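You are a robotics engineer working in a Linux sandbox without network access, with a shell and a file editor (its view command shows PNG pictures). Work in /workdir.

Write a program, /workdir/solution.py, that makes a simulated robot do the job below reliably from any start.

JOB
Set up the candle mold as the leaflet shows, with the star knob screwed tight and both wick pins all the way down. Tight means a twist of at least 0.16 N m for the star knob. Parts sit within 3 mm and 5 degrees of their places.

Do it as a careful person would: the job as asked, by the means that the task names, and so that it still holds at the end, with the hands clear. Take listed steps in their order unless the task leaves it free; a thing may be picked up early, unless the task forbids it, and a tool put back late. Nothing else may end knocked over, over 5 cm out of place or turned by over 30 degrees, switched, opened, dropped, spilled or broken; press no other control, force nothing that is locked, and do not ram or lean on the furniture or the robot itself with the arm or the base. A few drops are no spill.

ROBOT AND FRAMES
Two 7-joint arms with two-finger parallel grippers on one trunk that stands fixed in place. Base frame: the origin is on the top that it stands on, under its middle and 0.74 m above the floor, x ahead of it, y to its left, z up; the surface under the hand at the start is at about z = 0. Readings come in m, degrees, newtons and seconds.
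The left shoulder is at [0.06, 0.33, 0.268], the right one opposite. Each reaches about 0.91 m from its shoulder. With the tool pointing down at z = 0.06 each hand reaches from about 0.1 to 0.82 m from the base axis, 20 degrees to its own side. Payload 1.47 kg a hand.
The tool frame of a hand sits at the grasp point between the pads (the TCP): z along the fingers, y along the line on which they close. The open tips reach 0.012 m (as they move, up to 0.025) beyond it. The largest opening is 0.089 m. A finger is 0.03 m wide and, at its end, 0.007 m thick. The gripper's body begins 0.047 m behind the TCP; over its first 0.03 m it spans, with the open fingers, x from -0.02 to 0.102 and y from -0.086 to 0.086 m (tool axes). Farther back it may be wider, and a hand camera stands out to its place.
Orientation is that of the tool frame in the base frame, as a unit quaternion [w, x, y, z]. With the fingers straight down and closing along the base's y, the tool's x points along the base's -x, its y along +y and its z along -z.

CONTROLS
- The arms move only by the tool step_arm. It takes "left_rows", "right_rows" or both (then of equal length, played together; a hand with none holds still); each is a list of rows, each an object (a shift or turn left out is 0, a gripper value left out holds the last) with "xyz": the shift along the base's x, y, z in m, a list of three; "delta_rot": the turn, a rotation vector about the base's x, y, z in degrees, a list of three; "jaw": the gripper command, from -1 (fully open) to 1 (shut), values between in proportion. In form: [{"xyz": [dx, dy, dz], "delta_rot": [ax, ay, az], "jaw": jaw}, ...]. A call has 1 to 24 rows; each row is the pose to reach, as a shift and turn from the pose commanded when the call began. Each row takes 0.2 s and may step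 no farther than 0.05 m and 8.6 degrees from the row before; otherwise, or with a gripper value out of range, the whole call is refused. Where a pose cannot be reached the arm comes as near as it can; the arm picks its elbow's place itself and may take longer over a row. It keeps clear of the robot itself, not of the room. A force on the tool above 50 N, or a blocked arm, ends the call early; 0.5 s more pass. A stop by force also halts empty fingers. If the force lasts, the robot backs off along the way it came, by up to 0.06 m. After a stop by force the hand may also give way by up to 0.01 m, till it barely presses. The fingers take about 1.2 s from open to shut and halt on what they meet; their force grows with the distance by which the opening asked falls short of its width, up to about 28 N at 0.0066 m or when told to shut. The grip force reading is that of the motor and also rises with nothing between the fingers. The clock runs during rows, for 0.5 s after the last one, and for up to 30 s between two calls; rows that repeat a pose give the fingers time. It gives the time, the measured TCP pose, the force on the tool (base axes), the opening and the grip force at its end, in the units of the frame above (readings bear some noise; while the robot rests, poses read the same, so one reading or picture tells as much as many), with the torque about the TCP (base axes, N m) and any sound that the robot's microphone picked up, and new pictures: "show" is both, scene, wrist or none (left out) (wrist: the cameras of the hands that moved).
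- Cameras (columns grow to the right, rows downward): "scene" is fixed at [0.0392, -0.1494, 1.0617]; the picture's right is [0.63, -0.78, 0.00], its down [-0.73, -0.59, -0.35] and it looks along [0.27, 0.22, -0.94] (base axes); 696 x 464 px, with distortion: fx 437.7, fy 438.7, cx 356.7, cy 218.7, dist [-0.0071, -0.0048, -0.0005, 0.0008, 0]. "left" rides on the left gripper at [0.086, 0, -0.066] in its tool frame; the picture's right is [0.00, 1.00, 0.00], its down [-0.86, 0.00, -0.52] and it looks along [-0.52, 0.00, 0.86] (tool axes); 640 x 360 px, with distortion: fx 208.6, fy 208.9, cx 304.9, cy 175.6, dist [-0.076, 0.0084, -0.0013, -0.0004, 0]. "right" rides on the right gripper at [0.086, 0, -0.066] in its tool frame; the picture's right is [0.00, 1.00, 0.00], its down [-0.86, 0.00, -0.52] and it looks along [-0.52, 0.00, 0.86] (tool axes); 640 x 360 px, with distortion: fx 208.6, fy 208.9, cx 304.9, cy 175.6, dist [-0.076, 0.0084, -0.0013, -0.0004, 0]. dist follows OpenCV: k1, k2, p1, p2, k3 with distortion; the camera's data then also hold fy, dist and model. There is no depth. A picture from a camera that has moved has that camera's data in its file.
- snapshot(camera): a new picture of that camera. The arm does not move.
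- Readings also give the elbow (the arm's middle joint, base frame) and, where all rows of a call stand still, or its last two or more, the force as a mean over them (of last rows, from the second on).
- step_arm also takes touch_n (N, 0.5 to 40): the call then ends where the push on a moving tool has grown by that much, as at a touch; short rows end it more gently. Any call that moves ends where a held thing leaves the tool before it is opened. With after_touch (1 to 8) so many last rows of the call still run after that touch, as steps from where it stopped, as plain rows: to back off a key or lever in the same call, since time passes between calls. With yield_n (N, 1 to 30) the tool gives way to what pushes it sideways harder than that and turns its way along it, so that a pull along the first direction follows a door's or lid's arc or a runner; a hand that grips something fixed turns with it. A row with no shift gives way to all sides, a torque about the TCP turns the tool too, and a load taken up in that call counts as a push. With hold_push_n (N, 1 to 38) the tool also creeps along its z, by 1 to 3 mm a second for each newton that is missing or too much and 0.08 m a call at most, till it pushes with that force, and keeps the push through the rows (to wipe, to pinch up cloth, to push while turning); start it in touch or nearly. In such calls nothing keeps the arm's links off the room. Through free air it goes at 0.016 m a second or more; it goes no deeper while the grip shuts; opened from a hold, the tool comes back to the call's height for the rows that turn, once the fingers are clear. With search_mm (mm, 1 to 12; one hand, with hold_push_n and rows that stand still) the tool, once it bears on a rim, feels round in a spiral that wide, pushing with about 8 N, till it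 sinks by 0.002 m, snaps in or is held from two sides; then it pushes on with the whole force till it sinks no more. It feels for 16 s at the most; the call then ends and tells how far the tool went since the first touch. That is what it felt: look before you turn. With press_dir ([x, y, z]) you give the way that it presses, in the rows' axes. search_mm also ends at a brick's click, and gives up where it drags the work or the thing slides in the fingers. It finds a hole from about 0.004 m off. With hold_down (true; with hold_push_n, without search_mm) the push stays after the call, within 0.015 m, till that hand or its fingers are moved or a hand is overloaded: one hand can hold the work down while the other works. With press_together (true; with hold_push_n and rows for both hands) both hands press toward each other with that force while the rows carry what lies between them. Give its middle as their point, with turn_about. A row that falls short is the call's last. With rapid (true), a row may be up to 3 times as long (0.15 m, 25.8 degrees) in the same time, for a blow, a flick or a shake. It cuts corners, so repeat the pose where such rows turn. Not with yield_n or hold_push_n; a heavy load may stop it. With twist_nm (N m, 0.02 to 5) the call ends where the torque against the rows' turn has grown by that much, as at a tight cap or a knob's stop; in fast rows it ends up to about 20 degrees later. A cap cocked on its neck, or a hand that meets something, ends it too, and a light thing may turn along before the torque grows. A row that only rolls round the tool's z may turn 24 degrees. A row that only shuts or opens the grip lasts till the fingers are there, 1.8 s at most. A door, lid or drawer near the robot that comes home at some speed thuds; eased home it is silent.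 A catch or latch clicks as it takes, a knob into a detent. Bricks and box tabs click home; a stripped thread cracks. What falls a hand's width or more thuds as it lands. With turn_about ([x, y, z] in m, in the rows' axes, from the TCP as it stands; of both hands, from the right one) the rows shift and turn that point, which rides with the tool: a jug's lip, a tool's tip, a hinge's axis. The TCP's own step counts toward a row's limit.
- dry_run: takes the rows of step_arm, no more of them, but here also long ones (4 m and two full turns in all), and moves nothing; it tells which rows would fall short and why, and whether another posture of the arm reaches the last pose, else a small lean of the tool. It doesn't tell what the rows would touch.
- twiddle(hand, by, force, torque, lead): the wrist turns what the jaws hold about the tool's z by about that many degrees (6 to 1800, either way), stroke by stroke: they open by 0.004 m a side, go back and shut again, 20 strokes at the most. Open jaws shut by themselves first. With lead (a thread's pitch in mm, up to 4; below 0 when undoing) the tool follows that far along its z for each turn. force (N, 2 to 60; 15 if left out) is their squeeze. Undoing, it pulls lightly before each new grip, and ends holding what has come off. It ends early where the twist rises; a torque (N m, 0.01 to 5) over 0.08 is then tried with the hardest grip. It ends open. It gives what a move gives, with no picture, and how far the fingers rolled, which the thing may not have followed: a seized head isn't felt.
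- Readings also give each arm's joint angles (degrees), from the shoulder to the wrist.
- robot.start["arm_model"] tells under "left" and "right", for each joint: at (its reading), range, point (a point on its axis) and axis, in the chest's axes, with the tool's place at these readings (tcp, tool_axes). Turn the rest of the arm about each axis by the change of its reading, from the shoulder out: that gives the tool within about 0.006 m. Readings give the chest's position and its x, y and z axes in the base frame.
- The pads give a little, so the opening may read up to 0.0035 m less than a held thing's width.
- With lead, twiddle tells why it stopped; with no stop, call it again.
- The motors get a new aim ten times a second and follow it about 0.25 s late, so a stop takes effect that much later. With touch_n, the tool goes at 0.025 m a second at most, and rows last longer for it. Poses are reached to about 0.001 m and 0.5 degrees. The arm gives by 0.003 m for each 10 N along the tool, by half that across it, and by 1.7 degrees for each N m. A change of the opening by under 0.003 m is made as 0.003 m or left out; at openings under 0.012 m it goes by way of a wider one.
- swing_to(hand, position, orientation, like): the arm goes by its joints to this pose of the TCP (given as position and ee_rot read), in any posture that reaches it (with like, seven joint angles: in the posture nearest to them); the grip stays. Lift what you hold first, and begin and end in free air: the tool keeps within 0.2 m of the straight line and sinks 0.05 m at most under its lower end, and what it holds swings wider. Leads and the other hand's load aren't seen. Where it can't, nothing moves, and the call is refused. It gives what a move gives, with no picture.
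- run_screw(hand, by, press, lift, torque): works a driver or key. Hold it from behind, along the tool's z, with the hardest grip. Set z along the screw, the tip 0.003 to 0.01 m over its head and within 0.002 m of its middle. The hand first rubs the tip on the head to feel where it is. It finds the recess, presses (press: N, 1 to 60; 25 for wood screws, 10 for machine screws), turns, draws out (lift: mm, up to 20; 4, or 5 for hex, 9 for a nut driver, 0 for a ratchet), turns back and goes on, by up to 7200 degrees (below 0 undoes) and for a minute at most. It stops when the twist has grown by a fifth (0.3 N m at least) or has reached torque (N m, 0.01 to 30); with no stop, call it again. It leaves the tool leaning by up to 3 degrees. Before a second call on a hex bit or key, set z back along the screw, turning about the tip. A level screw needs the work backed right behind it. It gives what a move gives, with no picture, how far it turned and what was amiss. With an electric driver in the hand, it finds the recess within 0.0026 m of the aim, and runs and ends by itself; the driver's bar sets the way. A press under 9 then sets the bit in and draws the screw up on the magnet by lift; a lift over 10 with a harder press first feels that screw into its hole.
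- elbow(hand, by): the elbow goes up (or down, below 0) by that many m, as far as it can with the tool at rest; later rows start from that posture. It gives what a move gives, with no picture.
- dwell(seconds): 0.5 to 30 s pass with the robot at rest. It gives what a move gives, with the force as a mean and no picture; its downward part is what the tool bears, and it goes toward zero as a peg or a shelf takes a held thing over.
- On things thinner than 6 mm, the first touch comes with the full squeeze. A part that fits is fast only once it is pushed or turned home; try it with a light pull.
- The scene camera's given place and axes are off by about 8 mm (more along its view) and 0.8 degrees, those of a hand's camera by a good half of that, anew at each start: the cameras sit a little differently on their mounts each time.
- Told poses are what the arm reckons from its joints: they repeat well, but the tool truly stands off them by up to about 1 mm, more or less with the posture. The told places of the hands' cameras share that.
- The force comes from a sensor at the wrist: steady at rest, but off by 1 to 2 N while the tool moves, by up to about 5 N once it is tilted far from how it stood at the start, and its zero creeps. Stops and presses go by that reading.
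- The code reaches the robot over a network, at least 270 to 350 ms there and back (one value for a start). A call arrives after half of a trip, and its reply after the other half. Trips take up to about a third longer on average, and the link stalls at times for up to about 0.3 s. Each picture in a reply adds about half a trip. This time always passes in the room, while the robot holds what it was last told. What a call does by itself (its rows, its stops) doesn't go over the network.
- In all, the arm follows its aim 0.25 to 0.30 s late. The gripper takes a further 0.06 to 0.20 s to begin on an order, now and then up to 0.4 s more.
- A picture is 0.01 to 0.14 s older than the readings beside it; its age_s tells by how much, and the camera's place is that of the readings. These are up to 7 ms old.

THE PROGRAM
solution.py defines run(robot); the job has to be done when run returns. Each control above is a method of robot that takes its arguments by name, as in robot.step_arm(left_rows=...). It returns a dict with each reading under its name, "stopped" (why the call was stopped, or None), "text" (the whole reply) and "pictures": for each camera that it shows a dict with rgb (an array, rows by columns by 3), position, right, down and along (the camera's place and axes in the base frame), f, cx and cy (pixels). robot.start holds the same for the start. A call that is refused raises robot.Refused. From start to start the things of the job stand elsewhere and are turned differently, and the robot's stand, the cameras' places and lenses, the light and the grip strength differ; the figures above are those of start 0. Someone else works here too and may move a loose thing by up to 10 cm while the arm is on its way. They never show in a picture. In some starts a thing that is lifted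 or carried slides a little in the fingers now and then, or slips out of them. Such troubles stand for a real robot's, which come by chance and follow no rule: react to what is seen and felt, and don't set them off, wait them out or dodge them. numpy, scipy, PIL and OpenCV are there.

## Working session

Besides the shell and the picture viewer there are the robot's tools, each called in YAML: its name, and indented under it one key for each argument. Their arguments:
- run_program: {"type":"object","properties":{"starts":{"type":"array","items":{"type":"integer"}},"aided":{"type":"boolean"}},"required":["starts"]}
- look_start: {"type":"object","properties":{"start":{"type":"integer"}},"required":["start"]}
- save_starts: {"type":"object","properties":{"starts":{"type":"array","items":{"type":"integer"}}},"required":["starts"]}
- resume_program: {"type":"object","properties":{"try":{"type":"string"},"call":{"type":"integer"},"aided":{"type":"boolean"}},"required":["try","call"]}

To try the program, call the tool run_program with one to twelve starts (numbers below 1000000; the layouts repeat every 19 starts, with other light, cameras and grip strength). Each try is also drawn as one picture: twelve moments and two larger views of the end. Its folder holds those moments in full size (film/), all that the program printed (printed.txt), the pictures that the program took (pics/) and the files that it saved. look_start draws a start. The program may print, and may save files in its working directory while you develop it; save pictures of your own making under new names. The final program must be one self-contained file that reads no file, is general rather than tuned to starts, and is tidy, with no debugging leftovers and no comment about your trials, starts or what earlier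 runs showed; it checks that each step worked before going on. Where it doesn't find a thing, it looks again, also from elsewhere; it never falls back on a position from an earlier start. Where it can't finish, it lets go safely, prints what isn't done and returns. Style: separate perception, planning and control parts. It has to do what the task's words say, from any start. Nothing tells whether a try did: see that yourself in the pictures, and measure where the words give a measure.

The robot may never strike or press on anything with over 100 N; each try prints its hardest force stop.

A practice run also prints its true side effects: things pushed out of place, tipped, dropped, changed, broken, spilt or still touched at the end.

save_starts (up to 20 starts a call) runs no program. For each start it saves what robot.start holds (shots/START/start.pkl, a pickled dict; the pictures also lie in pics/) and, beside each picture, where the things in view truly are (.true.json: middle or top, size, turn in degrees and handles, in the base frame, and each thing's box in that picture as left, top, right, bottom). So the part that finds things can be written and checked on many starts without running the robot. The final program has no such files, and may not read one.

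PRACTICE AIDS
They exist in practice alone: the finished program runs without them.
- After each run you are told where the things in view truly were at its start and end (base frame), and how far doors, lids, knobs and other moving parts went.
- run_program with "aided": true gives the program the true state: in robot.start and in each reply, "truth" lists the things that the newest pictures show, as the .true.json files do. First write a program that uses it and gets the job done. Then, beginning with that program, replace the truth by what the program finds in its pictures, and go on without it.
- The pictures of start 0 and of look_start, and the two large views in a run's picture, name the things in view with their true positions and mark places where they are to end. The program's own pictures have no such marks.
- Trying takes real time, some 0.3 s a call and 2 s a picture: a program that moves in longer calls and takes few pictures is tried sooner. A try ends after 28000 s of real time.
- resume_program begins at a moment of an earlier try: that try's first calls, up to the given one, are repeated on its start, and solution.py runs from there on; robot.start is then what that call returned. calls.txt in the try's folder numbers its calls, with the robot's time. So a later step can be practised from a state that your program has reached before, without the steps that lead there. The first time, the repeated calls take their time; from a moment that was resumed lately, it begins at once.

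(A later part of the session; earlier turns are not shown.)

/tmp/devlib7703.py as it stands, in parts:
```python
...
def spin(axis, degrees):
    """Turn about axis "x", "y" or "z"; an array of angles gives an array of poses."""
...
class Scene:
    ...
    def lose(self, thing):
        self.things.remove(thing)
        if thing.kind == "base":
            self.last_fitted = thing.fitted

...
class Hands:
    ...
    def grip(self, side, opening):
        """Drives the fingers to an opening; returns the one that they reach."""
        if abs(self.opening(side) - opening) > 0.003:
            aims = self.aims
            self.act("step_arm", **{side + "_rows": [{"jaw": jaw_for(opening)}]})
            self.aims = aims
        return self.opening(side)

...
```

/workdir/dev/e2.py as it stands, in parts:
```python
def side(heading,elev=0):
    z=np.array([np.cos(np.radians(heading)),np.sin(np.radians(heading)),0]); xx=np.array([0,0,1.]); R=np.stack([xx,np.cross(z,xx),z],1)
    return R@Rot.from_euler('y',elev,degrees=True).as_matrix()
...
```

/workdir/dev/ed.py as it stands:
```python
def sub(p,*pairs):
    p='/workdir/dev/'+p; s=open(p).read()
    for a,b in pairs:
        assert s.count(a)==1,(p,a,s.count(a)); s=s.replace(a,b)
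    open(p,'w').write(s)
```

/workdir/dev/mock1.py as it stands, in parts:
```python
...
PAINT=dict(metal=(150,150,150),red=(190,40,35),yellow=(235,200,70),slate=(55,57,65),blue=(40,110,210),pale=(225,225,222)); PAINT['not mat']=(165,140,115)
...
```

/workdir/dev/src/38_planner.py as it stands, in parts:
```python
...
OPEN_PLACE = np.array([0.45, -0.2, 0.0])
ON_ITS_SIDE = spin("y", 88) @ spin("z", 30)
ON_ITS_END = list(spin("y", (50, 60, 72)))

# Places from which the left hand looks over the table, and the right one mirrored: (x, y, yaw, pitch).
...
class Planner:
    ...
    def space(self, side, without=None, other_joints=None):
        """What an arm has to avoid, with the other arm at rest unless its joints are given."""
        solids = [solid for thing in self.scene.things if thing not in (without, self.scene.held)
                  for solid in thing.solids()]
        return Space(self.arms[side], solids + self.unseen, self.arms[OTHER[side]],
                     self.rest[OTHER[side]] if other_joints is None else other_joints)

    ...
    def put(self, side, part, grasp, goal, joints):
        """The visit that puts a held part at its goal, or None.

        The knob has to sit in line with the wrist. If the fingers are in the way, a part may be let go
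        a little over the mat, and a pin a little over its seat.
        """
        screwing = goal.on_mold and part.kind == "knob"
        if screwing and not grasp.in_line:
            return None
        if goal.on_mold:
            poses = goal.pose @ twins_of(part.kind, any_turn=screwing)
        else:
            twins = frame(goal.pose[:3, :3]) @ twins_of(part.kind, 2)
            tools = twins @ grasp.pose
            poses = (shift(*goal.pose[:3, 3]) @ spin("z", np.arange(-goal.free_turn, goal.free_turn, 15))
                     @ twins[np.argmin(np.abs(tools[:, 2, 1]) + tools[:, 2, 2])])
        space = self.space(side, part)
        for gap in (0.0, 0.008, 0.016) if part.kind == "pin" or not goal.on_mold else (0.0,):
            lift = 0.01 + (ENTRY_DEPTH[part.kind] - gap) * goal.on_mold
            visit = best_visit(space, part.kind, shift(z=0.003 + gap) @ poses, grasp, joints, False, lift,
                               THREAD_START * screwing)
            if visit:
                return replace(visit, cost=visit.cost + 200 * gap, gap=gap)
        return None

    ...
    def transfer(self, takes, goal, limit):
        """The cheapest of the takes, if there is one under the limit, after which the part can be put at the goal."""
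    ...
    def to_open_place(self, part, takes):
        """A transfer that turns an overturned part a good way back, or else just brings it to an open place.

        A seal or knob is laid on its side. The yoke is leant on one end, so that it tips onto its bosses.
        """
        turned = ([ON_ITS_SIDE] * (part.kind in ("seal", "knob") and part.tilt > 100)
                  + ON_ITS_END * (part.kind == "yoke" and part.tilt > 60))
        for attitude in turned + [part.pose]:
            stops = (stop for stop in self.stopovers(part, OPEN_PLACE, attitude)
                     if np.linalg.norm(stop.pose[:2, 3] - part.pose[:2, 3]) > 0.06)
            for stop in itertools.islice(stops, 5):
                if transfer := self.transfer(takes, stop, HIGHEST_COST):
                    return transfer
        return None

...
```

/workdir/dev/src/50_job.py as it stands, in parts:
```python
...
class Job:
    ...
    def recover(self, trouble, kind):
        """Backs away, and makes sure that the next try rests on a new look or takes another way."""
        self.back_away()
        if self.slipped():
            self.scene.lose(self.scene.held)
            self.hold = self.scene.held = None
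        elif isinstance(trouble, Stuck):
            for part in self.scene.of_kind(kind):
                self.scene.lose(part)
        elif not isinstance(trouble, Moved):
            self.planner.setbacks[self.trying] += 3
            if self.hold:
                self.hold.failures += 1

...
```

```bash
cd /workdir/runs/017_start48 && cat printed.txt | head -40 && grep -n -E '^(>>|<<|!!|report)' log.txt | cut -c1-200 | head -150
```

```text
At the seal: the fingers did not close on the seal as planned.
At the seal: the fingers did not close on the seal as planned.
At the seal: the fingers did not close on the seal as planned.
At the seal: the fingers did not close on the seal as planned.
At the seal: the seal slipped out.
At the seal: things at the seal are not as they were.
At the seal: things at the seal are not as they were.
At the seal: the fingers did not close on the seal as planned.
At the seal: the fingers did not close on the seal as planned.
At the seal: the fingers did not close on the seal as planned.
At the seal: the seal slipped out.
At the seal: the fingers did not close on the seal as planned.
At the seal: the fingers did not close on the seal as planned.
At the seal: the fingers did not close on the seal as planned.
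At the seal: the fingers did not close on the seal as planned.
At the seal: the fingers did not close on the seal as planned.
At the seal: the fingers did not close on the seal as planned.
At the seal: the fingers did not close on the seal as planned.
At the seal: the fingers did not close on the seal as planned.
At the seal: the fingers did not close on the seal as planned.
Not done: a seal is not fitted, a tube is not fitted, a tube is not fitted, a yoke is not fitted, a knob is not fitted, a pin is not fitted, a pin is not fitted, the knob is not tight.
se:r10 se:r-10 se:r0 se:l10 se:l0 se:r90* se:r-30 se:l0 se:r150* se:r150* se:r-135* se:r150* se:r150* se:r-120* se:r-120* se:r-120* se:r-120* se:r-135* se:r-135* se:r-135* se:r150* se:r-120* se:r150* se:r-135* se:r-120* se:r150* se:r150* cpu 918
1:>> survey 
29:<< survey [('leaflet', [423.0, 160.0, 0.0], 0), ('base', [260.0, 126.0, 1.0], 0), ('board', [260.0, 325.0, 0.0], 0), ('board', [261.0, -125.0, -0.0], 0), ('tube', [265.0, 370.0, 9.0], 0), ('tube', 
30:>> fetch 
31:<< fetch 28
32:>> take ('se:r10', 3.1)
35:>> look_at 
37:<< look_at ('seal', ([1.1, -0.6, -0.7], 16.9, 17, -16.9), 0.94)
39:>> look_at 
41:<< look_at ('seal', ([1.3, -0.1, -1.1], 16.5, 17, -18.5), 0.92)
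45:!! take Trouble the fingers did not close on the seal as planned
47:>> fetch 
48:<< fetch 33
49:>> take ('se:r-10', 3.3)
51:>> look_at 
53:<< look_at ('seal', ([0.3, -0.5, -1.0], 16.8, 17, -17.7), 0.95)
55:>> look_at 
57:<< look_at ('seal', ([0.5, 0.3, -1.5], 17.1, 17, -16.5), 0.91)
61:!! take Trouble the fingers did not close on the seal as planned
63:>> fetch 
64:<< fetch 37
65:>> take ('se:r0', 3.4)
68:>> look_at 
70:<< look_at ('seal', ([0.1, -0.1, -1.5], 17.2, 18, -16.1), 0.94)
72:>> look_at 
74:<< look_at ('seal', ([0.4, -0.1, -0.7], 17.3, 18, -14.3), 0.92)
78:!! take Trouble the fingers did not close on the seal as planned
80:>> fetch 
81:<< fetch 42
82:>> take ('se:l10', 3.5)
87:>> look_at 
89:<< look_at ('seal', ([-2.2, -0.1, -0.9], 17.3, 17, -14.2), 0.91)
91:>> look_at 
93:<< look_at ('seal', ([-2.0, 0.6, -1.4], 17.2, 17, -16.2), 0.93)
97:!! take Trouble the fingers did not close on the seal as planned
99:>> fetch 
100:<< fetch 47
101:>> take ('se:l0', 3.6)
104:>> look_at 
106:<< look_at ('seal', ([-2.0, 0.6, -1.6], 17.2, 17, -15.2), 0.92)
108:>> look_at 
110:<< look_at ('seal', ([-2.1, -0.2, -1.7], 17.2, 17, -15.9), 0.95)
115:>> check_hold 
116:!! check_hold Moved the seal slipped out
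117:!! take Moved the seal slipped out
118:>> search 
120:>> fetch 
121:<< fetch 163
122:>> take ('se:r90*', 5.5)
128:>> look_at 
130:!! look_at Moved things at the seal are not as they were
131:!! take Moved things at the seal are not as they were
132:>> search 
155:>> fetch 
156:<< fetch 188
157:>> take ('se:r-30', 6.9)
162:>> look_at 
164:<< look_at ('seal', ([-1.2, 1.3, -0.0], 0.0, 0, -27.2), 0.98)
166:>> look_at 
168:<< look_at ('seal', ([-1.4, 1.2, -0.2], 0.3, 0, -30.0), 0.96)
173:>> check_hold 
174:<< check_hold (([-1.7, 0.3, -0.1], 0.2, 1, 5.5), [0.86, 0.87, 0.88, 0.88])
175:>> deliver 
178:>> insert 
179:>> sight 
180:>> look_at 
182:>> check_hold 
183:<< check_hold (([0.9, -0.1, -0.3], 0.4, 1, 5.9), [0.84, 0.84, 0.84, 0.84])
184:<< look_at ('base', ([-0.5, -0.6, 0.3], 0.0, 0, -0.1), 0.74)
185:<< sight ([285.3, 171.3, 40.9], [6.7, 0.6, 31.5])
187:>> sight 
188:>> look_at 
190:>> check_hold 
191:<< check_hold (([0.5, -0.1, 0.2], 0.2, 1, 8.9), [0.83, 0.85, 0.87, 0.87])
192:<< look_at ('base', ([-0.8, -1.0, 0.1], 0.0, 0, -0.1), 0.69)
193:<< sight ([284.8, 171.2, 40.9], [6.8, 0.8, 31.6])
195:>> lower 
198:<< lower 1.4
202:report seal 0.93 [1.4, -0.0, -0.6] 1.1
204:>> search 
223:>> fetch 
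224:<< fetch 210
225:>> take ('se:l0', 3.5)
228:>> look_at 
230:!! look_at Moved things at the seal are not as they were
231:!! take Moved things at the seal are not as they were
232:>> fetch 
233:<< fetch 262
234:>> take ('se:r150*', 8.0)
239:>> look_at 
241:<< look_at ('seal', ([-0.6, 1.1, -1.0], 179.4, 180, -0.5), 0.86)
243:>> look_at 
245:<< look_at ('seal', ([-0.3, 2.9, 1.4], 179.2, 180, 0.3), 0.79)
249:!! take Trouble the fingers did not close on the seal as planned
251:>> fetch 
252:<< fetch 324
253:>> take ('se:r150*', 11.1)
255:>> look_at 
257:<< look_at ('seal', ([-0.3, 0.1, 1.2], 179.4, 180, -0.2), 0.96)
259:>> look_at 
261:<< look_at ('seal', ([-1.0, 1.1, 0.3], 179.5, 180, 0.7), 0.94)
265:!! take Trouble the fingers did not close on the seal as planned
267:>> fetch 
268:<< fetch 370
269:>> take ('se:r-135*', 12.2)
272:>> look_at 
274:<< look_at ('seal', ([0.5, 0.3, 0.3], 179.5, 180, 0.8), 0.99)
276:>> look_at 
278:<< look_at ('seal', ([0.3, -0.6, 0.3], 179.5, 180, -0.7), 0.82)
282:!! take Trouble the fingers did not close on the seal as planned
284:>> fetch 
285:<< fetch 431
286:>> take ('se:r150*', 14.8)
289:>> look_at 
291:<< look_at ('seal', ([-0.6, 1.9, 0.3], 179.4, 180, -1.2), 0.97)
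293:>> look_at 
295:<< look_at ('seal', ([-0.6, 2.2, 0.1], 179.5, 180, 0.0), 0.97)
301:>> check_hold 
302:!! check_hold Moved the seal slipped out
303:!! take Moved the seal slipped out
304:>> search 
306:>> fetch 
307:<< fetch 491
308:>> take ('se:r150*', 15.0)
312:>> look_at 
314:<< look_at ('seal', None, 0.91)
316:>> look_at 
318:<< look_at ('seal', None, 0.89)
322:!! take Trouble the fingers did not close on the seal as planned
324:>> fetch 
325:<< fetch 548
326:>> take ('se:r-120*', 11.5)
329:>> look_at 
331:<< look_at ('seal', ([-0.3, 2.1, -1.6], 179.4, 180, -5.4), 0.98)
333:>> look_at 
335:<< look_at ('seal', ([0.1, 2.4, -1.0], 179.8, 180, -3.6), 0.87)
340:>> check_hold 
341:<< check_hold (([-0.1, 2.3, 1.4], 179.3, 180, 19.4), [0.61, 0.75, 0.78, 0.78])
342:>> deliver 
343:>> set_down 
347:>> check_hold 
348:<< check_hold (([1.4, -1.2, -0.4], 87.9, 88, -18.7), [0.77, 0.77, 0.78, 0.83])
355:>> fetch 
356:<< fetch 586
357:>> take ('se:r-120*', 8.1)
359:>> look_at 
361:<< look_at ('seal', ([-0.9, 0.0, -0.9], 179.7, 180, 4.6), 0.93)
363:>> look_at 
365:<< look_at ('seal', ([-0.3, 1.1, -0.5], 179.7, 180, 3.8), 0.78)
369:!! take Trouble the fingers did not close on the seal as planned
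371:>> fetch 
```

```bash
cd /workdir/dev && cat mock1.py && cat s5.py && cat ed.py
```

```text
"""Offline closed-loop mock: kinematics, crude contacts, flat renderer. usage: mock1.py start[:trouble] ..."""
import sys,pickle,json,time,glob,cv2,numpy as np
sys.path.insert(0,'/workdir/dev')
from data import S
from scipy.spatial.transform import Rotation
TILT={(8,'seal'):178,(10,'seal'):-2,(13,'knob'):-10,(16,'seal'):87,(18,'knob'):23}
def all_truth(st):
    d={}
    for k in (st%19,st%19+19):
      for f in glob.glob(f'/workdir/shots/{k}/pics/*.true.json'):
        for x in json.load(open(f))['things']: d[(x['name'],tuple(np.round(x['centre'],2)))]=x
    return list(d.values())
PAINT=dict(metal=(150,150,150),red=(190,40,35),yellow=(235,200,70),slate=(55,57,65),blue=(40,110,210),pale=(225,225,222)); PAINT['not mat']=(165,140,115)
class Mock:
    class Refused(Exception): pass
    def __init__(s,st,trouble='',seed=0):
        s.rng=np.random.default_rng(st+1000*seed); s.trouble=trouble
        s.start=pickle.load(open(f'/workdir/shots/{st}/start.pkl','rb')); s.things=[]
        for t in S.things_from_truth(all_truth(st)):
            if any(u.kind==t.kind and np.linalg.norm(u.middle-t.middle)<0.02 for u in s.things): continue
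            if t.kind in('seal','knob') and t.tilt>3:
                h=TILT.get((st%19,t.kind))
                if h is None:
                    b=min([u for u in S.things_from_truth(all_truth(st)) if u.kind=='board'],key=lambda u:np.linalg.norm(u.middle-t.centre)); d=t.centre-b.middle; h=np.degrees(np.arctan2(d[1],d[0])); h=90*round(h/90)
                t.pose=S.shift(*t.centre)@S.spin('z',h)@S.spin('y',t.raw['tilt'])@S.spin('z',30)@S.shift(z=-t.height/2)
            s.things.append(t)
        B=[t for t in s.things if t.kind=='board']; b0=[t for t in s.things if t.kind=='base'][0]
        if len(B)==1:
            c=np.mean([t.middle for t in s.things if t.kind=='pin'],0); s.things.append(S.Thing('board',S.shift(*(c*(1,1,0)))@S.spin('z',0)@S.shift(*(-c*(1,1,0)))@B[0].pose)); d=S.unit((c-B[0].middle)*(1,1,0)); ax=np.eye(3)[np.abs(d).argmax()]*np.sign(d[np.abs(d).argmax()]); s.things[-1].pose=S.moved(B[0].pose,ax*0.45)
        s.base=[t for t in s.things if t.kind=='base'][0]; s.base.pose=S.moved(s.base.pose,(0,0,-s.base.pose[2,3]))
        s.table=(-0.1,0.65,-0.5,0.7) if s.base.pose[0,3]<0.35 else (-0.1,1.05,-0.39,0.38)
        s.arms={h:S.Arm(h,s.start) for h in S.SIDES}; s.q={h:np.array(s.start[h+'_joint angles']) for h in S.SIDES}; s.op={h:0.0889 for h in S.SIDES}
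        s.mount={h:S.Mount(np.array([0.086,0,-0.066]),S.nudged(np.eye(4),s.rng.normal(size=6)*np.r_[[0.004]*3,[0.007]*3],np.zeros(3))) for h in S.SIDES}
        s.held={}; s.t=0; s.force=0; s.twist=0; s.knob=None; s.seated=[]; s.pics=0; s.carried=0; s.log=[]; s.side='left'
        s.start.update(s.out()); s.start['pictures']={h:s.picture(h,False) for h in S.SIDES}
    def tool(s,h): return s.arms[h].tool(s.q[h])
    def out(s,stopped=None):
        o=dict(stopped=stopped,time_s=round(s.t,1),text='')
        for h in S.SIDES:
            T=s.tool(h); x,y,z,w=Rotation.from_matrix(T[:3,:3]).as_quat()
            o.update({h+'_position':T[:3,3].round(4).tolist(),h+'_ee_rot':[w,x,y,z],h+'_joint angles':s.q[h].round(1).tolist(),h+'_opening':s.op[h],h+'_grasp_force':20*(h in s.held),h+'_contact_force':[0,0,s.force],h+'_ft_torque':[0,0,s.twist]})
        return o
    def picture(s,h,draw=True):
        T=s.tool(h); R=T[:3,:3]@np.array([[0,1,0],[-0.8572,0,-0.515],[-0.515,0,0.8572]]).T
        p=dict(position=S.carry(T,[0.086,0,-0.066]),right=R[:,0],down=R[:,1],along=R[:,2],f=208.6,fy=208.6,cx=305.,cy=176.,dist=[0]*5,rgb=np.zeros((360,640,3),np.uint8))
        if not draw: return p
        V=S.View(p,s.mount[h],T,s.op[h]); im=np.zeros((1080,1920,3),np.uint8); im[:]=(140,105,75); C=S.invert(V.camera); eye=V.camera[:3,3]
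        def fill(P,col):
            L=S.carry(C,P)
            if L[:,2].max()<0.02: return
            if L[:,2].min()<0.02:
                a=L[L[:,2]>=0.02][:,None]; b=L[L[:,2]<0.02][None]; L=np.vstack([a[:,0],(a+(b-a)*((a[...,2:]-0.02)/(a[...,2:]-b[...,2:]))).reshape(-1,3)])
            u=((L[:,:2]/L[:,2:]*208.6+(305,176))+0.5)*3-0.5
            cv2.fillConvexPoly(im,np.int32(np.round(cv2.convexHull(np.float32(u))*16)),col,8,4)
        fill(S.lattice(s.table[:2],s.table[2:],(0,)),(70,113,108)); items=[]
        for t in s.things:
            if t.kind in('board','base'):
                if t.kind=='board': fill(t.points(),PAINT['not mat']); continue
                fill(S.carry(t.pose,S.slab(0.17,0.076,0.01,0,0.012)),(120,120,120)); fill(S.carry(t.pose,S.RIMS['base'][0][0]),(225,225,228))
                for r in S.RIMS['base'][1:]: fill(S.carry(t.pose,r[0]),(175,175,178))
            for i,(paint,l) in enumerate(S.LUMPS[t.kind]):
                P=S.carry(t.pose,l); lv=1 if t.kind=='seal' and t in s.seated else 0
                items.append((np.linalg.norm(P.mean(0)-eye)+lv-0.2*(t.kind in('yoke','knob','pin') and P[:,2].mean()>0.1)-0.1*(t.kind in('knob','pin') and P[:,2].mean()>0.118),P,PAINT[paint],t if i==len(S.LUMPS[t.kind])-1 or t.kind=='yoke' else None))
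        for so in V.hand: items.append((np.linalg.norm(so.pose[:3,3]-eye)-0.3,so.surface(),(35,35,35),None))
        for _,P,col,t in sorted(items,key=lambda x:-x[0]):
            fill(P,col)
            if t and t.kind!='base':
                for rim,face,side in S.RIMS.get(t.kind,[]):
                    R_=S.carry(t.pose,rim)
                    if face*t.pose[:3,2]@(eye-R_.mean(0))>0: fill(R_,(240,240,240) if side>0 else (25,22,22))
        im=cv2.GaussianBlur(cv2.resize(im,(640,360),interpolation=cv2.INTER_AREA),(0,0),0.6)
        p['rgb']=np.uint8(np.clip(im+s.rng.normal(size=im.shape)*2,0,255)); s.pics+=1; s.last=p['rgb']
        return p
    def snapshot(s,camera): s.t+=0.5; return dict(pictures={camera:s.picture(camera)},stopped=None)
    def sync(s):
        for h,(t,pl) in s.held.items():
            if t is not s.knob: t.pose=s.tool(h)@pl
    def check(s,h,path,what):
        held=s.held.get(h); T=s.arms[h].tool(path)
        near=[t for t in s.things if not(held and t is held[0])]
        sp=S.Space(s.arms[h],[x for t in near for x in t.solids()],s.arms[S.OTHER[h]],s.q[S.OTHER[h]]); sp.other_radii=sp.other_radii-0.06
        g=min(sp.hand_gaps(T,s.op[h]).min()+0.002,sp.link_gaps(path).min()+0.01)
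        if held and what=='swing': g=min(g,sp.load_gaps(T,S.Thing(held[0].kind,held[1])).min()+0.003)
        if g<-0.0025: print(f'   !! collision {what} {h} {g*1000:.1f} mm at t={s.t:.0f}')
    def events(s,h,goal):
        kind,_,what=s.trouble.partition('.')
        if h in s.held and s.held[h][0].kind==kind and what.startswith('drop'):
            t,_=s.held.pop(h); s.op[h]=0; s.trouble=''; att=what[4:] or '0'
            R=S.spin('z',s.rng.uniform(0,360))@(S.spin('x',float(att)) if kind=='yoke' else S.spin('y',float(att))@S.spin('z',30))
            for _ in range(200):
                p=t.middle*(1,1,0)+s.rng.normal(size=3)*(0.08,0.08,0); u=S.Thing(kind,R); u.pose=S.moved(R,p-u.middle*(1,1,0)-(0,0,u.points()[:,2].min()))
                if all(x.distance(u.points()).min()>0.005 for o in s.things if o is not t for x in o.solids()) and s.table[2]+0.08<p[1]<s.table[3]-0.08 and 0.2<p[0]<s.table[1]-0.08: break
            t.pose=u.pose; print('   [dropped at',p.round(2),']'); return 'the thing left the hand'
        if h in s.held and s.held[h][0].kind==kind and what=='slide':
            t,pl=s.held[h]; s.held[h]=(t,S.invert(s.tool(h))@S.moved(t.pose,(0,0,-0.004))); s.trouble=''; print('   [slid]')
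        if what=='move':
            for t in s.things:
                if t.kind==kind and t not in s.seated and np.linalg.norm((t.middle-goal)[:2])<0.06 and goal[2]<0.3 and (kind!='base' or h in s.held):
                    for _ in range(200):
                        a=s.rng.uniform(0,6.3); d=s.rng.uniform(0.03,0.1); N=S.nudged(np.eye(4),np.array([d*np.cos(a),d*np.sin(a),0,0,0,s.rng.normal()*0.3]),t.middle*(1,1,0)); u=S.Thing(kind,N@t.pose)
                        if kind!='base': u.pose[2,3]-=u.points()[:,2].min()
                        P=np.vstack([x.surface() for x in u.solids()])
                        if all(x.distance(P).min()>0.005 for o in s.things if o is not t and o not in s.seated for x in o.solids()) and u.middle[0]>0.17:
                            t.pose=u.pose
                            for o in s.seated if kind=='base' else (): o.pose=N@o.pose
                            print('   [moved by %.0f mm]'%(d*1000)); break
                    s.trouble=''; break
    def swing_to(s,hand,position,orientation,like):
        path=np.linspace(s.q[hand],like,20); s.check(hand,path,'swing'); s.t+=1.5+np.abs(path[0]-path[-1]).max()/60
        s.q[hand]=np.array(like); s.sync(); st=s.events(hand,np.array(position)); s.sync(); return s.out(st)
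    def floor(s,t):
        """lowest height for the held thing's lowest point"""
        P=t.points(); low=P[P[:,2]<P[:,2].min()+0.001].mean(0); end=t.pose[:3,3] if t.tilt<90 else S.carry(t.pose,[0,0,S.TUBE_LENGTH]); loc=S.carry(S.invert(s.base.pose),end)
        if abs(loc[0])<0.085 and abs(loc[1])<0.038:
            e=np.hypot(abs(loc[0])-(0 if t.kind in('yoke','knob') else 0.045),loc[1]); s.err=e; ok=e<{'tube':0.002,'seal':0.002}.get(t.kind,0.0013)
            return S.SEAT_HEIGHT[t.kind]+(0 if ok and t.kind!='knob' else S.ENTRY_DEPTH[t.kind]),ok
        return 0.0,False
    def goto(s,h,poses):
        path=s.arms[h].follow(s.q[h],poses)
        if path is None:
            lo,hi=s.arms[h].low.copy(),s.arms[h].high.copy(); s.arms[h].low=lo-5; s.arms[h].high=hi+5; path=s.arms[h].follow(s.q[h],poses); s.arms[h].low,s.arms[h].high=lo,hi
        if path is None: print('   !! fell short',h,s.t); return
        s.check(h,path,'move'); s.q[h]=path[-1]; s.sync()
    def step_arm(s,**k):
        st=None; s.force=0; s.twist=0
        for h in S.SIDES:
            rows=k.get(h+'_rows')
            if rows is None: continue
            assert 1<=len(rows)<=24,len(rows)
            X=np.array([[0]*6]+[list(r.get('xyz',[0,0,0]))+list(r.get('delta_rot',[0,0,0])) for r in rows],float); d=np.diff(X,axis=0); T=s.tool(h)
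            assert np.linalg.norm(d[:,:3],axis=1).max()<=0.05 and (np.linalg.norm(d[:,3:],axis=1).max()<=8.6 or np.abs(np.cross(d[:,3:],T[:3,2])).max()<0.01 and np.abs(d[:,3:]).max()<=24)
            s.t+=0.9+0.2*len(rows)
            ps=[S.frame(Rotation.from_rotvec(x[3:],degrees=True).as_matrix()@T[:3,:3],T[:3,3]+x[:3]) for x in X[1:]]
            held=s.held.get(h)
            if 'hold_push_n' in k and not X[:,3:].any(): ps=[S.moved(T,(0,0,-0.01))]
            if held and held[0] is s.knob:
                if X[-1,2]>0 and not X[-1,3:].any(): s.force=-3; continue
                if s.tight and 'twist_nm' in k: s.twist=0.23; st='the torque grew'; continue
            elif held and ps[-1][2,3]<T[2,3]:
                u=S.Thing(held[0].kind,ps[-1]@held[1]); f,ok=s.floor(u); over=f-u.points()[:,2].min()
                if over>0:
                    if 'touch_n' not in k and 'hold_push_n' not in k: print('   !! rammed',over)
                    ps=[S.moved(ps[-1],(0,0,over))]; st='touch'; s.log.append(f'{held[0].kind[:2]}{s.err*1000:.1f}') if f>0 and 'touch_n' in k else 0
            if held and held[0].kind=='knob' and s.knob is None and 'hold_push_n' in k and X[-1,3:].any() and s.floor(held[0])[1]: s.knob=held[0]; s.tight=False
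            if 'jaw' in rows[-1]:
                s.t+=1; want=(1-rows[-1]['jaw'])/2*0.0889
                if want>s.op[h]:
                    s.op[h]=want
                    if held:
                        t=s.held.pop(h)[0]; f,ok=s.floor(t); t.pose=S.moved(t.pose,(0,0,(f-t.points()[:,2].min()) if t is not s.knob else 0))
                        if ok and t not in s.seated:
                            loc=S.invert(s.base.pose)@t.pose; t.pose=s.base.pose@S.nearest_twin(t.kind,S.seat_of(t.kind,0 if t.kind in('yoke','knob') else np.sign(loc[0,3])),loc,t.kind=='knob'); s.seated.append(t)
                        elif not ok and t.tilt<(60 if t.kind=='seal' else 25): t.pose=S.shift(*t.pose[:2,3],f)@S.spin('z',S.heading(t.pose))
                        elif t.kind=='yoke' and t.tilt<80: t.pose=S.shift(*t.pose[:2,3],f)@S.spin('z',S.heading(t.pose))@S.shift(x=0.03*np.sign(t.pose[2,0])); print('   [toppled]')
                        elif not ok: print('   [left tilted %.0f]'%t.tilt)
                elif not held:
                    old=s.op[h]; s.op[h]=want; best=None
                    for t in s.things if want<old-0.004 and (want==0 or abs(want-0.0475)<1e-4 or abs(want-0.0405)<1e-4) else ():
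                        if t.kind in S.SEAT_HEIGHT:
                            P=S.lattice(np.linspace(-0.015,0.015,7),np.arange(-old/2,old/2,0.0005),(0.006,0.012,0.018)); ins=np.min([x.distance(S.carry(T,P)) for x in t.solids()],0)<0
                            if ins.any(): best=(t,P[ins,1].min(),P[ins,1].max())
                    if best:
                        t,a,b=best; s.op[h]=b-a if t.kind!='knob' else 0.032; s.held[h]=(t,S.shift(y=-(a+b)/2)@S.invert(T)@t.pose); s.sync()
                        if t in s.seated and t is not s.knob: s.seated.remove(t)
            s.goto(h,ps)
        return s.out(st)
    def twiddle(s,hand,by,lead,torque):
        s.t+=110; assert s.knob; T=s.tool(hand); s.held.pop(hand,None); s.op[hand]=0.048; d=s.knob.pose[2,3]-S.SEAT_HEIGHT['knob']
        s.knob.pose=s.base.pose@S.seat_of('knob',0)@S.spin('z',S.heading(T)-S.heading(s.base.pose)); s.goto(hand,[S.moved(T,(0,0,-d))]); s.tight=True
        return s.out('the twist at the wrist rose to the torque asked for')
if __name__=='__main__':
    for a in sys.argv[1:]:
        st,_,tr=a.partition(':'); m=Mock(int(st),tr); t0=time.time(); print('==',a,flush=True); J=S.Job(m); plans=[]
        take=J.take
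        def logged(t): plans.append(f'{t.part.kind[:2]}:{t.take.side[0]}{t.grasp.pitch}({t.cost:.0f})'+'*'*(not t.goal.on_mold)); take(t)
        J.take=logged; J.assemble(); J.finish()
        print('  ',' '.join(plans),'|',' '.join(m.log),f'| seated {len(m.seated)} sim {m.t:.0f} pics {m.pics} cpu {time.time()-t0:.0f}',flush=True); cv2.imwrite('/tmp/last.png',m.last[:,:,::-1])
from data import *
V=load(sys.argv[1]); tile([cv2.putText(V[int(i)-1]['pic']['rgb'].copy(),i,(5,20),0,0.7,(255,0,0),2) for i in sys.argv[2:]],2,'/tmp/a.png')
def sub(p,*pairs):
    p='/workdir/dev/'+p; s=open(p).read()
    for a,b in pairs:
        assert s.count(a)==1,(p,a,s.count(a)); s=s.replace(a,b)
    open(p,'w').write(s)
```

```bash
cd /workdir/dev && cp -r src src_bak_017 && python3 - <<'E'
from ed import sub
sub('src/38_planner.py',
('''ON_ITS_SIDE = spin("y", 88) @ spin("z", 30)
ON_ITS_END = list(spin("y", (50, 60, 72)))
''','''
# An overturned part is let go in one of these attitudes: (least tilt that counts as overturned, attitudes).
RIGHTING = {"seal": (100, list(spin("y", (55, 62)))), "yoke": (60, list(spin("y", (50, 60, 72)))),
            "knob": (100, [spin("y", 88) @ spin("z", 30)])}
'''),
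('''        space = self.space(side, part)
        for gap in (0.0, 0.008, 0.016) if part.kind == "pin" or not goal.on_mold else (0.0,):
''','''        space, gaps = self.space(side, part), [0.0]
        if part.kind == "pin" or not goal.on_mold:
            gaps += [0.008, 0.016] + [0.026, 0.036] * (part.kind == "seal")
        for gap in gaps:
'''),
('''        A seal or knob is laid on its side. The yoke is leant on one end, so that it tips onto its bosses.
        """
        turned = ([ON_ITS_SIDE] * (part.kind in ("seal", "knob") and part.tilt > 100)
                  + ON_ITS_END * (part.kind == "yoke" and part.tilt > 60))
        for attitude in turned + [part.pose]:
''','''        The knob is laid on its side. A seal or the yoke is leant on its edge, so that it tips upright.
        """
        overturned, turned = RIGHTING.get(part.kind, (180, []))
        for attitude in turned * (part.tilt > overturned) + [part.pose]:
'''))
sub('src/50_job.py',
('''            self.scene.lose(self.scene.held)
            self.hold = self.scene.held = None
''','''            self.hands.grip(self.hold.side, self.hold.transfer.grasp.wide)
            self.scene.lose(self.scene.held)
            self.hold = self.scene.held = None
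'''))
sub('mock1.py',("PAINT['not mat']=(165,140,115)","PAINT['not mat']=(165,140,115); PAINT['pale or not mat']=(225,225,222)"))
E
cat data.py | head -30; export OMP_NUM_THREADS=1; (timeout 560 python3 mock1.py 5:seal.drop180 6 > /tmp/m1.txt 2>&1 &) ; timeout 560 python3 mock1.py 7:seal.drop180 14 > /tmp/m2.txt 2>&1; cat /tmp/m1.txt /tmp/m2.txt
```

```text
import pickle,glob,sys,json,numpy as np,cv2
sys.path.insert(0,'/workdir/dev')
from sheet import sheet
np.set_printoptions(precision=4,suppress=True,linewidth=200)
def load(run):
    fs=sorted(glob.glob(f'/workdir/runs/{run}/view*.pkl'))
    return [pickle.load(open(f,'rb')) for f in fs] if fs else pickle.load(open(f'/workdir/runs/{run}/log.pkl','rb'))
def tile(ims,cols,out):
    ims=list(ims)
    while len(ims)%cols: ims.append(np.zeros_like(ims[0]))
    cv2.imwrite(out,np.vstack([np.hstack(ims[i:i+cols]) for i in range(0,len(ims),cols)])[:,:,::-1])
RUNS=sorted(r.split('/')[-1] for r in glob.glob('/workdir/runs/009*'))
import subprocess,importlib.util
def lib():
    src=''.join(open(f).read() for f in sorted(glob.glob('/workdir/dev/src/[0-5]*.py')))+open('/workdir/dev/truthlib.py').read()
    import os,types; m=types.ModuleType('devlib'); f='/tmp/devlib%d.py'%os.getpid(); open(f,'w').write(src); sys.modules['devlib']=m; exec(compile(src,f,'exec'),m.__dict__); return m
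S=lib()
def tool_of(v,side=None):
    side=side or v['side']; w,x,y,z=v['state'][side+'_ee_rot']; return S.frame(S.Rotation.from_quat([x,y,z,w]).as_matrix(),v['state'][side+'_position'])
def new_mounts(): return {h:S.Mount(np.array([0.086,0,-0.066])) for h in S.SIDES}
def view_of(v,mounts): return S.View(v['pic'],mounts[v['side']],tool_of(v),v['state'][v['side']+'_opening'])
def draw(view,things,reach=3,zoom=1,box=None,others=()):
    im=view.rgb; x0=y0=0
    if box is not None:
        c=view.pixels(box[0][None])[0]; x0=int(np.clip(c[0]-box[1],0,640-2*box[1])); y0=int(np.clip(c[1]-box[2],0,360-2*box[2])); im=im[y0:y0+2*box[2],x0:x0+2*box[1]]
    im=cv2.resize(im,None,fx=zoom,fy=zoom,interpolation=cv2.INTER_CUBIC)
    mem=[(t,k,p,[s.at(p) for s in S.SOLIDS[k]]) for t in list(things)+[o for o in others if o not in things] for k,p in t.members()]
    for t,k,p,own in mem:
        if k=='holder' or t not in things: continue
        P,sl,off,sure=S.find_edges(view,k,p,[s for m in mem if m[3] is not own for s in m[3]],reach)
== 5:seal.drop180
   [dropped at [0.41 0.3  0.  ] ]
At the seal: the right arm was stopped on its way: the thing left the hand.
At the seal: things at the seal are not as they were.
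   [left tilted 180]
   [left tilted 180]
   [left tilted 180]
   [left tilted 180]
   [left tilted 180]
   [left tilted 180]
   [left tilted 180]
   [left tilted 180]
   [left tilted 180]
   [left tilted 180]
   [left tilted 180]
   [left tilted 180]
   [left tilted 180]
   [left tilted 180]
   [left tilted 180]
   [left tilted 180]
   [left tilted 180]
   [left tilted 180]
   [left tilted 180]
   [left tilted 180]
Not done: a seal is not fitted, a tube is not fitted, a tube is not fitted, a yoke is not fitted, a knob is not fitted, a pin is not fitted, a pin is not fitted, the knob is not tight.
   se:r0(2) se:r10(2) se:l10(3) se:l165(6)* se:l165(6)* se:l165(6)* se:l165(6)* se:l165(6)* se:l165(6)* se:l165(6)* se:l165(6)* se:l165(6)* se:l165(6)* se:l165(6)* se:l165(6)* se:l165(6)* se:l165(6)* se:l165(6)* se:l165(6)* se:l165(6)* se:l165(6)* se:l165(6)* se:l165(6)* | se0.4 | seated 1 sim 579 pics 121 cpu 537
== 6
== 7:seal.drop180
```

```bash
cd /workdir/dev && pkill -f mock1.py; cat src/30_planning.py | sed -n 1,200p; cat plan1.py
```

```text
# ======================================================================================================
# Planning
# ======================================================================================================

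UPPER_ARM = np.array([0.0525, 0.0, 0.293])
FOREARM = np.array([-0.0775, 0.0, 0.3425])
WRIST_TO_TCP = np.array([-0.076, 0.0, 0.247])
TOOL_FLIP = np.diag([-1.0, -1.0, 1.0])
LEAST_ELBOW_BEND = 33.0
FAR = 0.03
ARM_ROOM = box(1.1, 1.3, 0, 0.75, x=0.35)


def rot(axis, radians):
    return spin(axis, np.degrees(radians))[..., :3, :3]


def hand_balls(opening):
    """Balls (centres in the tool frame, radii with their safety margins) that cover the hand."""
    pad, tip = opening / 2, tip_reach(opening)
    swing = np.arcsin((pad - 0.009) / 0.055) + np.radians(27)
    pivot = np.array([0, 0.035, -0.091])
    knuckle = pivot + 0.049 * np.array([0, np.sin(swing), np.cos(swing)])
    across = np.linspace(-0.0145, 0.0145, 7)
    finger = [(lattice(across, (pad + 0.0005, pad + 0.0065), (tip - 0.0005, tip - 0.006)), 0.002),
              (lattice(across, (pad + 0.0005, pad + 0.0125), tip - np.array([0.013, 0.021, 0.029])), 0.003),
              (lattice((-0.009, 0, 0.009), (pad + 0.009,), tip - np.array([0.038, 0.048])), 0.012),
              (np.linspace([0, pad + 0.011, tip - 0.046], knuckle, 5), 0.013),
              (np.linspace(knuckle, pivot, 4)[1:3], 0.013)]
    body = [(lattice((-0.008, 0.008), np.linspace(-0.04, 0.04, 7), (-0.059, -0.075)), 0.017),
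            (lattice((-0.005, 0.005), np.linspace(-0.03, 0.03, 5), (-0.097,)), 0.027),
            (lattice((0,), (-0.018, 0, 0.018), (-0.122, -0.145)), 0.041),
            (lattice((-0.045, -0.034), (-0.008, 0.008), (-0.092, -0.106, -0.12)), 0.017),
            (np.linspace([0.035, 0, -0.122], [0.08, 0, -0.092], 6), 0.012),
            (lattice((0.085, 0.101), (-0.007, 0.007), (-0.069, -0.087)), 0.021)]
    groups = finger + [(centres * (1, -1, 1), radius) for centres, radius in finger] + body
    return (np.vstack([centres for centres, _ in groups]),
            np.concatenate([np.full(len(centres), radius) for centres, radius in groups]))


class Arm:
    """Kinematics of one arm; joint angles are in degrees, as the robot reads them."""

    LINK_RADII = np.repeat([0.075, 0.070, 0.064, 0.058], [5, 3, 4, 4])

    def __init__(self, side, start):
        model = start["arm_model"][side]
        self.side = side
        self.shoulder = np.array(model["point"][0]) + start["chest position"]
        self.signs = np.where(np.arange(7) % 2, 1.0, np.sign(model["axis"][0][2]))
        self.low, self.high = np.array(model["range"]).T + [[6.0], [-6.0]]
        self.low[3] = LEAST_ELBOW_BEND

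    def column(self, radius):
        """The fixed part of the arm, under its shoulder."""
        return drum(radius, 0, 0.33).at(shift(*self.shoulder[:2]))

    def room_to_roll(self, joints):
        """How far the last joint can still turn the tool clockwise about its z."""
        last = np.asarray(joints)[..., 6]
        return self.high[6] - last if self.signs[6] > 0 else last - self.low[6]

    def _chain(self, joints):
        angles = np.radians(np.asarray(joints) * self.signs)
        turns = list(itertools.accumulate((rot("zy"[i % 2], angles[..., i]) for i in range(7)), np.matmul))
        elbow = self.shoulder + turns[2] @ UPPER_ARM
        wrist = elbow + turns[3] @ FOREARM
        return turns, elbow, wrist, wrist + turns[5] @ WRIST_TO_TCP

    def tool(self, joints):
        turns, _, _, tcp = self._chain(joints)
        pose = np.zeros(tcp.shape[:-1] + (4, 4)) + np.eye(4)
        pose[..., :3, :3], pose[..., :3, 3] = turns[6] @ TOOL_FLIP, tcp
        return pose

    def link_balls(self, joints):
        """Centres of balls (with LINK_RADII) along the upper arm, the forearm and the wrist."""
        turns, elbow, wrist, tcp = self._chain(joints)
        forearm = elbow + turns[3] @ (FOREARM * (1, 0, 0.3))
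        neck = wrist + turns[5] @ (WRIST_TO_TCP * (1, 0, 0))
        flange = tcp - 0.17 * turns[6][..., 2]
        spans = [(self.shoulder + 0 * elbow, elbow, np.linspace(0, 1, 5)), (elbow, forearm, [0.5]),
                 (forearm, wrist, np.linspace(0, 1, 6)), (wrist, neck, [0.5]), (neck, flange, [0, 0.5, 1])]
        return np.stack([a + (b - a) * t for a, b, ts in spans for t in ts], -2)

    def within_limits(self, joints):
        return ((joints > self.low) & (joints < self.high)).all(-1)

    def postures(self, pose):
        """All joint angles, in steps of the last joint, that give this tool pose."""
        last = np.radians(np.arange(-168.0, 169.0, 1.5))
        hand = pose[:3, :3] @ TOOL_FLIP @ rot("z", -last)
        to_wrist = pose[:3, 3] - hand @ WRIST_TO_TCP - self.shoulder
        upper, fore = np.linalg.norm(UPPER_ARM), np.linalg.norm(FOREARM)
        cosine = ((to_wrist ** 2).sum(1) - upper ** 2 - fore ** 2) / (2 * upper * fore)
        bend = (np.arccos(np.clip(cosine, -1, 1)) + np.arctan2(UPPER_ARM[0], UPPER_ARM[2])
                - np.arctan2(FOREARM[0], FOREARM[2]))
        span = UPPER_ARM + rot("y", bend) @ FOREARM
        lean = np.arctan2(span[:, 0], span[:, 2])
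        line, hinge = unit(to_wrist), hand[:, :, 1]
        along = (hinge * line).sum(1)
        across = hinge - along[:, None] * line
        swivel = -along / (np.tan(bend - lean) * np.linalg.norm(across, axis=1) + 1e-12)
        valid = (np.abs(cosine) < 1) & (np.abs(swivel) < 1)
        swivel, across, found = np.clip(swivel, -1, 1)[:, None], unit(across), []
        for turn, flip in itertools.product((1, -1), repeat=2):
            out = swivel * across + turn * np.sqrt(1 - swivel ** 2) * np.cross(line, across)
            arm = np.stack([out, np.cross(line, out), line], -1) @ rot("y", -lean)
            rest = np.swapaxes(arm @ rot("y", bend), 1, 2) @ hand
            angles = [np.arctan2(flip * arm[:, 1, 2], flip * arm[:, 0, 2]),
                      flip * np.arccos(np.clip(arm[:, 2, 2], -1, 1)),
                      np.arctan2(flip * arm[:, 2, 1], -flip * arm[:, 2, 0]), bend,
                      np.arctan2(-rest[:, 0, 1], rest[:, 1, 1]), np.arctan2(-rest[:, 2, 0], rest[:, 2, 2]), last]
            joints = np.degrees(np.stack(angles, 1)) * self.signs
            found.append(joints[valid & self.within_limits(joints)])
        return np.vstack(found)

    def strain(self, joints):
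        """How awkward postures are: 0 for an upright elbow and joints far from their ends."""
        room = np.minimum(joints - self.low, self.high - joints)
        return ((joints[..., 2] / 70) ** 2 + (joints[..., 4] / 110) ** 2 + (joints[..., 0] / 200) ** 2
                + 2.0 * (joints[..., 5] < -5) + (np.maximum(0, 1 - room / 25) ** 2).sum(-1))

    def follow(self, joints, poses):
        """The joint path of least motion along straight lines through poses, or None if there is none."""
        joints = np.array(joints, float)
        path, last = [joints], self.tool(joints)
        for corner in poses:
            for goal in between(last, corner, 0.012, 5.0):
                for _ in range(2):
                    turns, elbow, wrist, tcp = self._chain(joints)
                    axes = np.array([turns[i][:, 2 - i % 2] for i in range(7)]) * self.signs[:, None]
                    pivots = np.array([self.shoulder] * 3 + [elbow, wrist, wrist, tcp])
                    jacobian = np.vstack([np.cross(axes, tcp - pivots).T, axes.T])
                    way, turn = difference(frame(turns[6] @ TOOL_FLIP, tcp), goal)
                    step = np.linalg.lstsq(jacobian, np.r_[way, np.radians(turn)], rcond=None)[0]
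                    joints = joints + np.degrees(step)
                if np.abs(joints - path[-1]).max() > 14 or not self.within_limits(joints):
                    return None
                path.append(joints)
            last = corner


class Space:
    """What one arm has to keep clear of: the table, the things on it and the rest of the robot."""

    def __init__(self, arm, solids, other_arm, other_joints):
        self.arm = arm
        self.solids = solids + MAST + [other_arm.column(0.09)]
        self.column = arm.column(0.09)
        hand, radii = hand_balls(FULL_OPENING)
        self.other = np.vstack([other_arm.link_balls(other_joints), carry(other_arm.tool(other_joints), hand[::3])])
        self.other_radii = np.r_[Arm.LINK_RADII, radii[::3]] + 0.06

    def gaps(self, centres, radii, solids):
        """For each set of balls, its least gap (up to FAR) to the table, the other arm and each solid."""
        flat, sizes = centres.reshape(-1, 3), np.tile(radii, len(centres))
        low, high = flat.min(0) - radii.max() - FAR, flat.max(0) + radii.max() + FAR
        gaps = np.full((len(solids) + 2, len(flat)), FAR)
        gaps[0] = np.minimum(flat[:, 2] - sizes, FAR)
        near = ((self.other + self.other_radii[:, None] > low) & (self.other - self.other_radii[:, None] < high)).all(1)
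        if near.any():
            gaps[1] = np.minimum((cdist(flat, self.other[near]) - self.other_radii[near]).min(1) - sizes, FAR)
        for row, solid in zip(gaps[2:], solids):
            middle, extent = solid.pose[:3, 3], np.abs(solid.pose[:3, :3]) @ solid.half
            if (middle + extent > low).all() and (middle - extent < high).all():
                close = np.flatnonzero(np.abs(flat[:, 2] - middle[2]) - sizes < extent[2] + FAR)
                row[close] = np.minimum(solid.distance(flat[close]) - sizes[close], FAR)
        return gaps.reshape(len(gaps), len(centres), -1).min(2).T

    def hand_gaps(self, poses, opening):
        centres, radii = hand_balls(opening)
        return self.gaps(carry(np.asarray(poses), centres), radii, self.solids + [self.column])

    def load_gaps(self, poses, load):
        """Gaps of a held part, whose pose is given in the tool frame."""
        points = np.vstack([solid.surface() for solid in load.solids()])
        return self.gaps(carry(np.asarray(poses), points), np.full(len(points), 0.003), self.solids + [self.column])

    def link_gaps(self, path):
        balls, radii = self.arm.link_balls(path), Arm.LINK_RADII
        hand, sizes = hand_balls(FULL_OPENING)
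        hand = carry(self.arm.tool(path), hand[::5])
        own = np.linalg.norm(hand[:, :, None] - balls[:, None, :4], axis=-1) - sizes[::5, None] - radii[:4]
        return np.min([self.gaps(balls[:, 1:], radii[1:], self.solids).min(1), own.min((1, 2)),
                       (self.column.distance(balls[:, 9:]) - radii[9:]).min(1) + 0.03], 0)

    def path_gaps(self, path, opening, load=None):
        poses = self.arm.tool(path)
        gaps = np.minimum(self.link_gaps(path), self.hand_gaps(poses, opening).min(1))
        return gaps if load is None else np.minimum(gaps, self.load_gaps(poses, load).min(1))


class Route:
    """A search for swings, straight lines in joint space, from one posture to another."""

    def __init__(self, space, start, goal, opening, load, barred):
"""planning-only test: plan1.py layout[:variant] ...   variant: rN random layout N; kind=attitude drop"""
import sys,time,numpy as np
from mock1 import Mock,S
def scatter(m,t,rng,att,near=None):
    for _ in range(500):
        R=S.spin('z',rng.uniform(0,360))@(S.spin('x',att) if t.kind=='yoke' else S.spin('y',att)@S.spin('z',30))
        c=(near if near is not None else t.middle)*(1,1,0); d=rng.normal(size=3)*(0.06,0.06,0); u=S.Thing(t.kind,R); u.pose=S.moved(R,c+d-u.middle*(1,1,0)-(0,0,u.points()[:,2].min()))
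        P=np.vstack([x.surface() for x in u.solids()])
        for b in m.things:
            if b.kind=='board' and b.solids()[0].distance(P*(1,1,0)+(0,0,0.004)).max()<0: u.pose[2,3]+=0.0091; P[:,2]+=0.0091
        if all(x.distance(P).min()>(0 if o.kind=='board' else 0.012) for o in m.things if o is not t for x in o.solids()) and m.table[2]+0.07<u.middle[1]<m.table[3]-0.07 and 0.15<u.middle[0]<min(0.85,m.table[1]-0.07): t.pose=u.pose; return
STAT=[]
def run(arg):
    st,_,var=arg.partition(':'); m=Mock(int(st)); t0=time.process_time(); out=[]; first=[]
    if var.startswith('r'):
        rng=np.random.default_rng(int(var[1:])*100+int(st)); b=max([t for t in m.things if t.kind=='board'],key=lambda b:-min(np.linalg.norm(b.middle-k.middle) for k in m.things if k.kind=='knob'))
        for k,atts in (('seal',[0]),('tube',[0,0,90]),('knob',[0,0,0,54,90])):
            t=min([t for t in m.things if t.kind==k],key=lambda t:np.linalg.norm(t.middle-b.middle)); scatter(m,t,rng,rng.choice(atts),b.middle)
    elif var:
        k,_,att=var.partition('='); att,_,seed=att.partition('/'); rng=np.random.default_rng(int(seed or 0)*100+int(st)); t=[t for t in m.things if t.kind==k][-1]; scatter(m,t,rng,float(att),(t.middle+m.base.middle)/2); first=[k]
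    sc=S.Scene([a.column(0.065) for a in m.arms.values()]); sc.things=m.things; x0,x1,y0,y1=m.table
    sc.bare_spots=S.lattice(np.arange(0.14,x1-0.04,0.02),np.arange(y0+0.04,y1-0.04,0.02),(0,))
    P=S.Planner(m.arms,sc,m.q.get); m.q.update(P.rest)
    def swing(h,q,load=None):
        r=S.Route(P.space(h,other_joints=m.q[S.OTHER[h]]),m.q[h],q,0.06,load,[]).find()
        if r is None: out.append('NOWAY')
        elif load is not None:
            Q=np.vstack([np.linspace(a,b,12) for a,b in zip([m.q[h]]+r,r)]); X=m.arms[h].tool(Q)[:,:3,3]; up=X[:,2].max()-max(X[0,2],X[-1,2]); ln=np.linalg.norm(np.diff(X,axis=0),axis=1).sum()
            out[-1]+=f'<{len(r)} {up*100:.0f} {ln*100:.0f} j{np.abs(np.diff(Q,axis=0)).max(1).sum():.0f}>'; STAT.append((up,ln))
        elif len(r)>3: out.append(f'~{len(r)}')
        m.q[h]=q
    for step in S.STEPS:
        quick=first and step[0] not in first
        for k in range(6):
            seat=S.Goal(m.base.pose@S.seat_of(*step),True); t1=time.process_time()
            if quick: part=sc.of_kind(step[0])[0]; break
            try: tr=P.fetch(sc.of_kind(step[0]),seat)
            except S.Trouble: out.append(f'FAIL:{step[0]}[{time.process_time()-t1:.0f}s]'); part=min(sc.of_kind(step[0]),key=lambda t:-t.tilt); print('   ',part.kind,part.middle.round(3),round(part.tilt),round(np.degrees(np.arctan2(part.pose[1,2],part.pose[0,2])))); break
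            h=tr.take.side; part=tr.part; dt=time.process_time()-t1
            out.append(f'{step[0][:2]}:{h[0]}{tr.grasp.pitch}({tr.cost:.0f})'+'*'*(not tr.goal.on_mold)+(f'[{dt:.0f}s]' if dt>6 else ''))
            if np.abs(m.q[S.OTHER[h]]-P.rest[S.OTHER[h]]).max()>1: swing(S.OTHER[h],P.rest[S.OTHER[h]])
            swing(h,tr.take.joints); m.q[h]=m.arms[h].follow(m.q[h],tr.take.way_in[1:]+tr.take.way_out)[-1] if m.arms[h].follow(m.q[h],tr.take.way_in[1:]+tr.take.way_out) is not None else m.q[h]
            sc.held=part; put=P.put(h,part,tr.grasp,tr.goal,m.q[h])
            if put is None: out.append('NOPUT'); sc.held=None; break
            swing(h,put.joints,S.Thing(part.kind,S.invert(tr.grasp.pose))); sc.held=None
            part.pose=put.way_in[-1]@S.invert(tr.grasp.pose); part.pose[2,3]-=part.points()[:,2].min(); q=m.arms[h].follow(m.q[h],put.way_in[1:]+put.way_out); m.q[h]=m.q[h] if q is None else q[-1]
            if tr.goal.on_mold: break
            out[-1]+=f'{part.tilt:.0f}' if part.tilt>2 else ''
            if part.kind=='yoke' and part.tilt<80: part.pose=S.shift(*part.pose[:2,3])@S.spin('z',S.heading(part.pose))
        else: out.append('LOOP')
        sc.things.remove(part); m.base.fitted.append(S.Thing(step[0],S.seat_of(*step)))
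    print(arg,' '.join(out),f'cpu {time.process_time()-t0:.0f}',flush=True)
for a in sys.argv[1:]: run(a)
print('loaded',len(STAT),'mean rise/len',np.mean(STAT,0).round(3),'high',sum(u>0.1 for u,_ in STAT))
```

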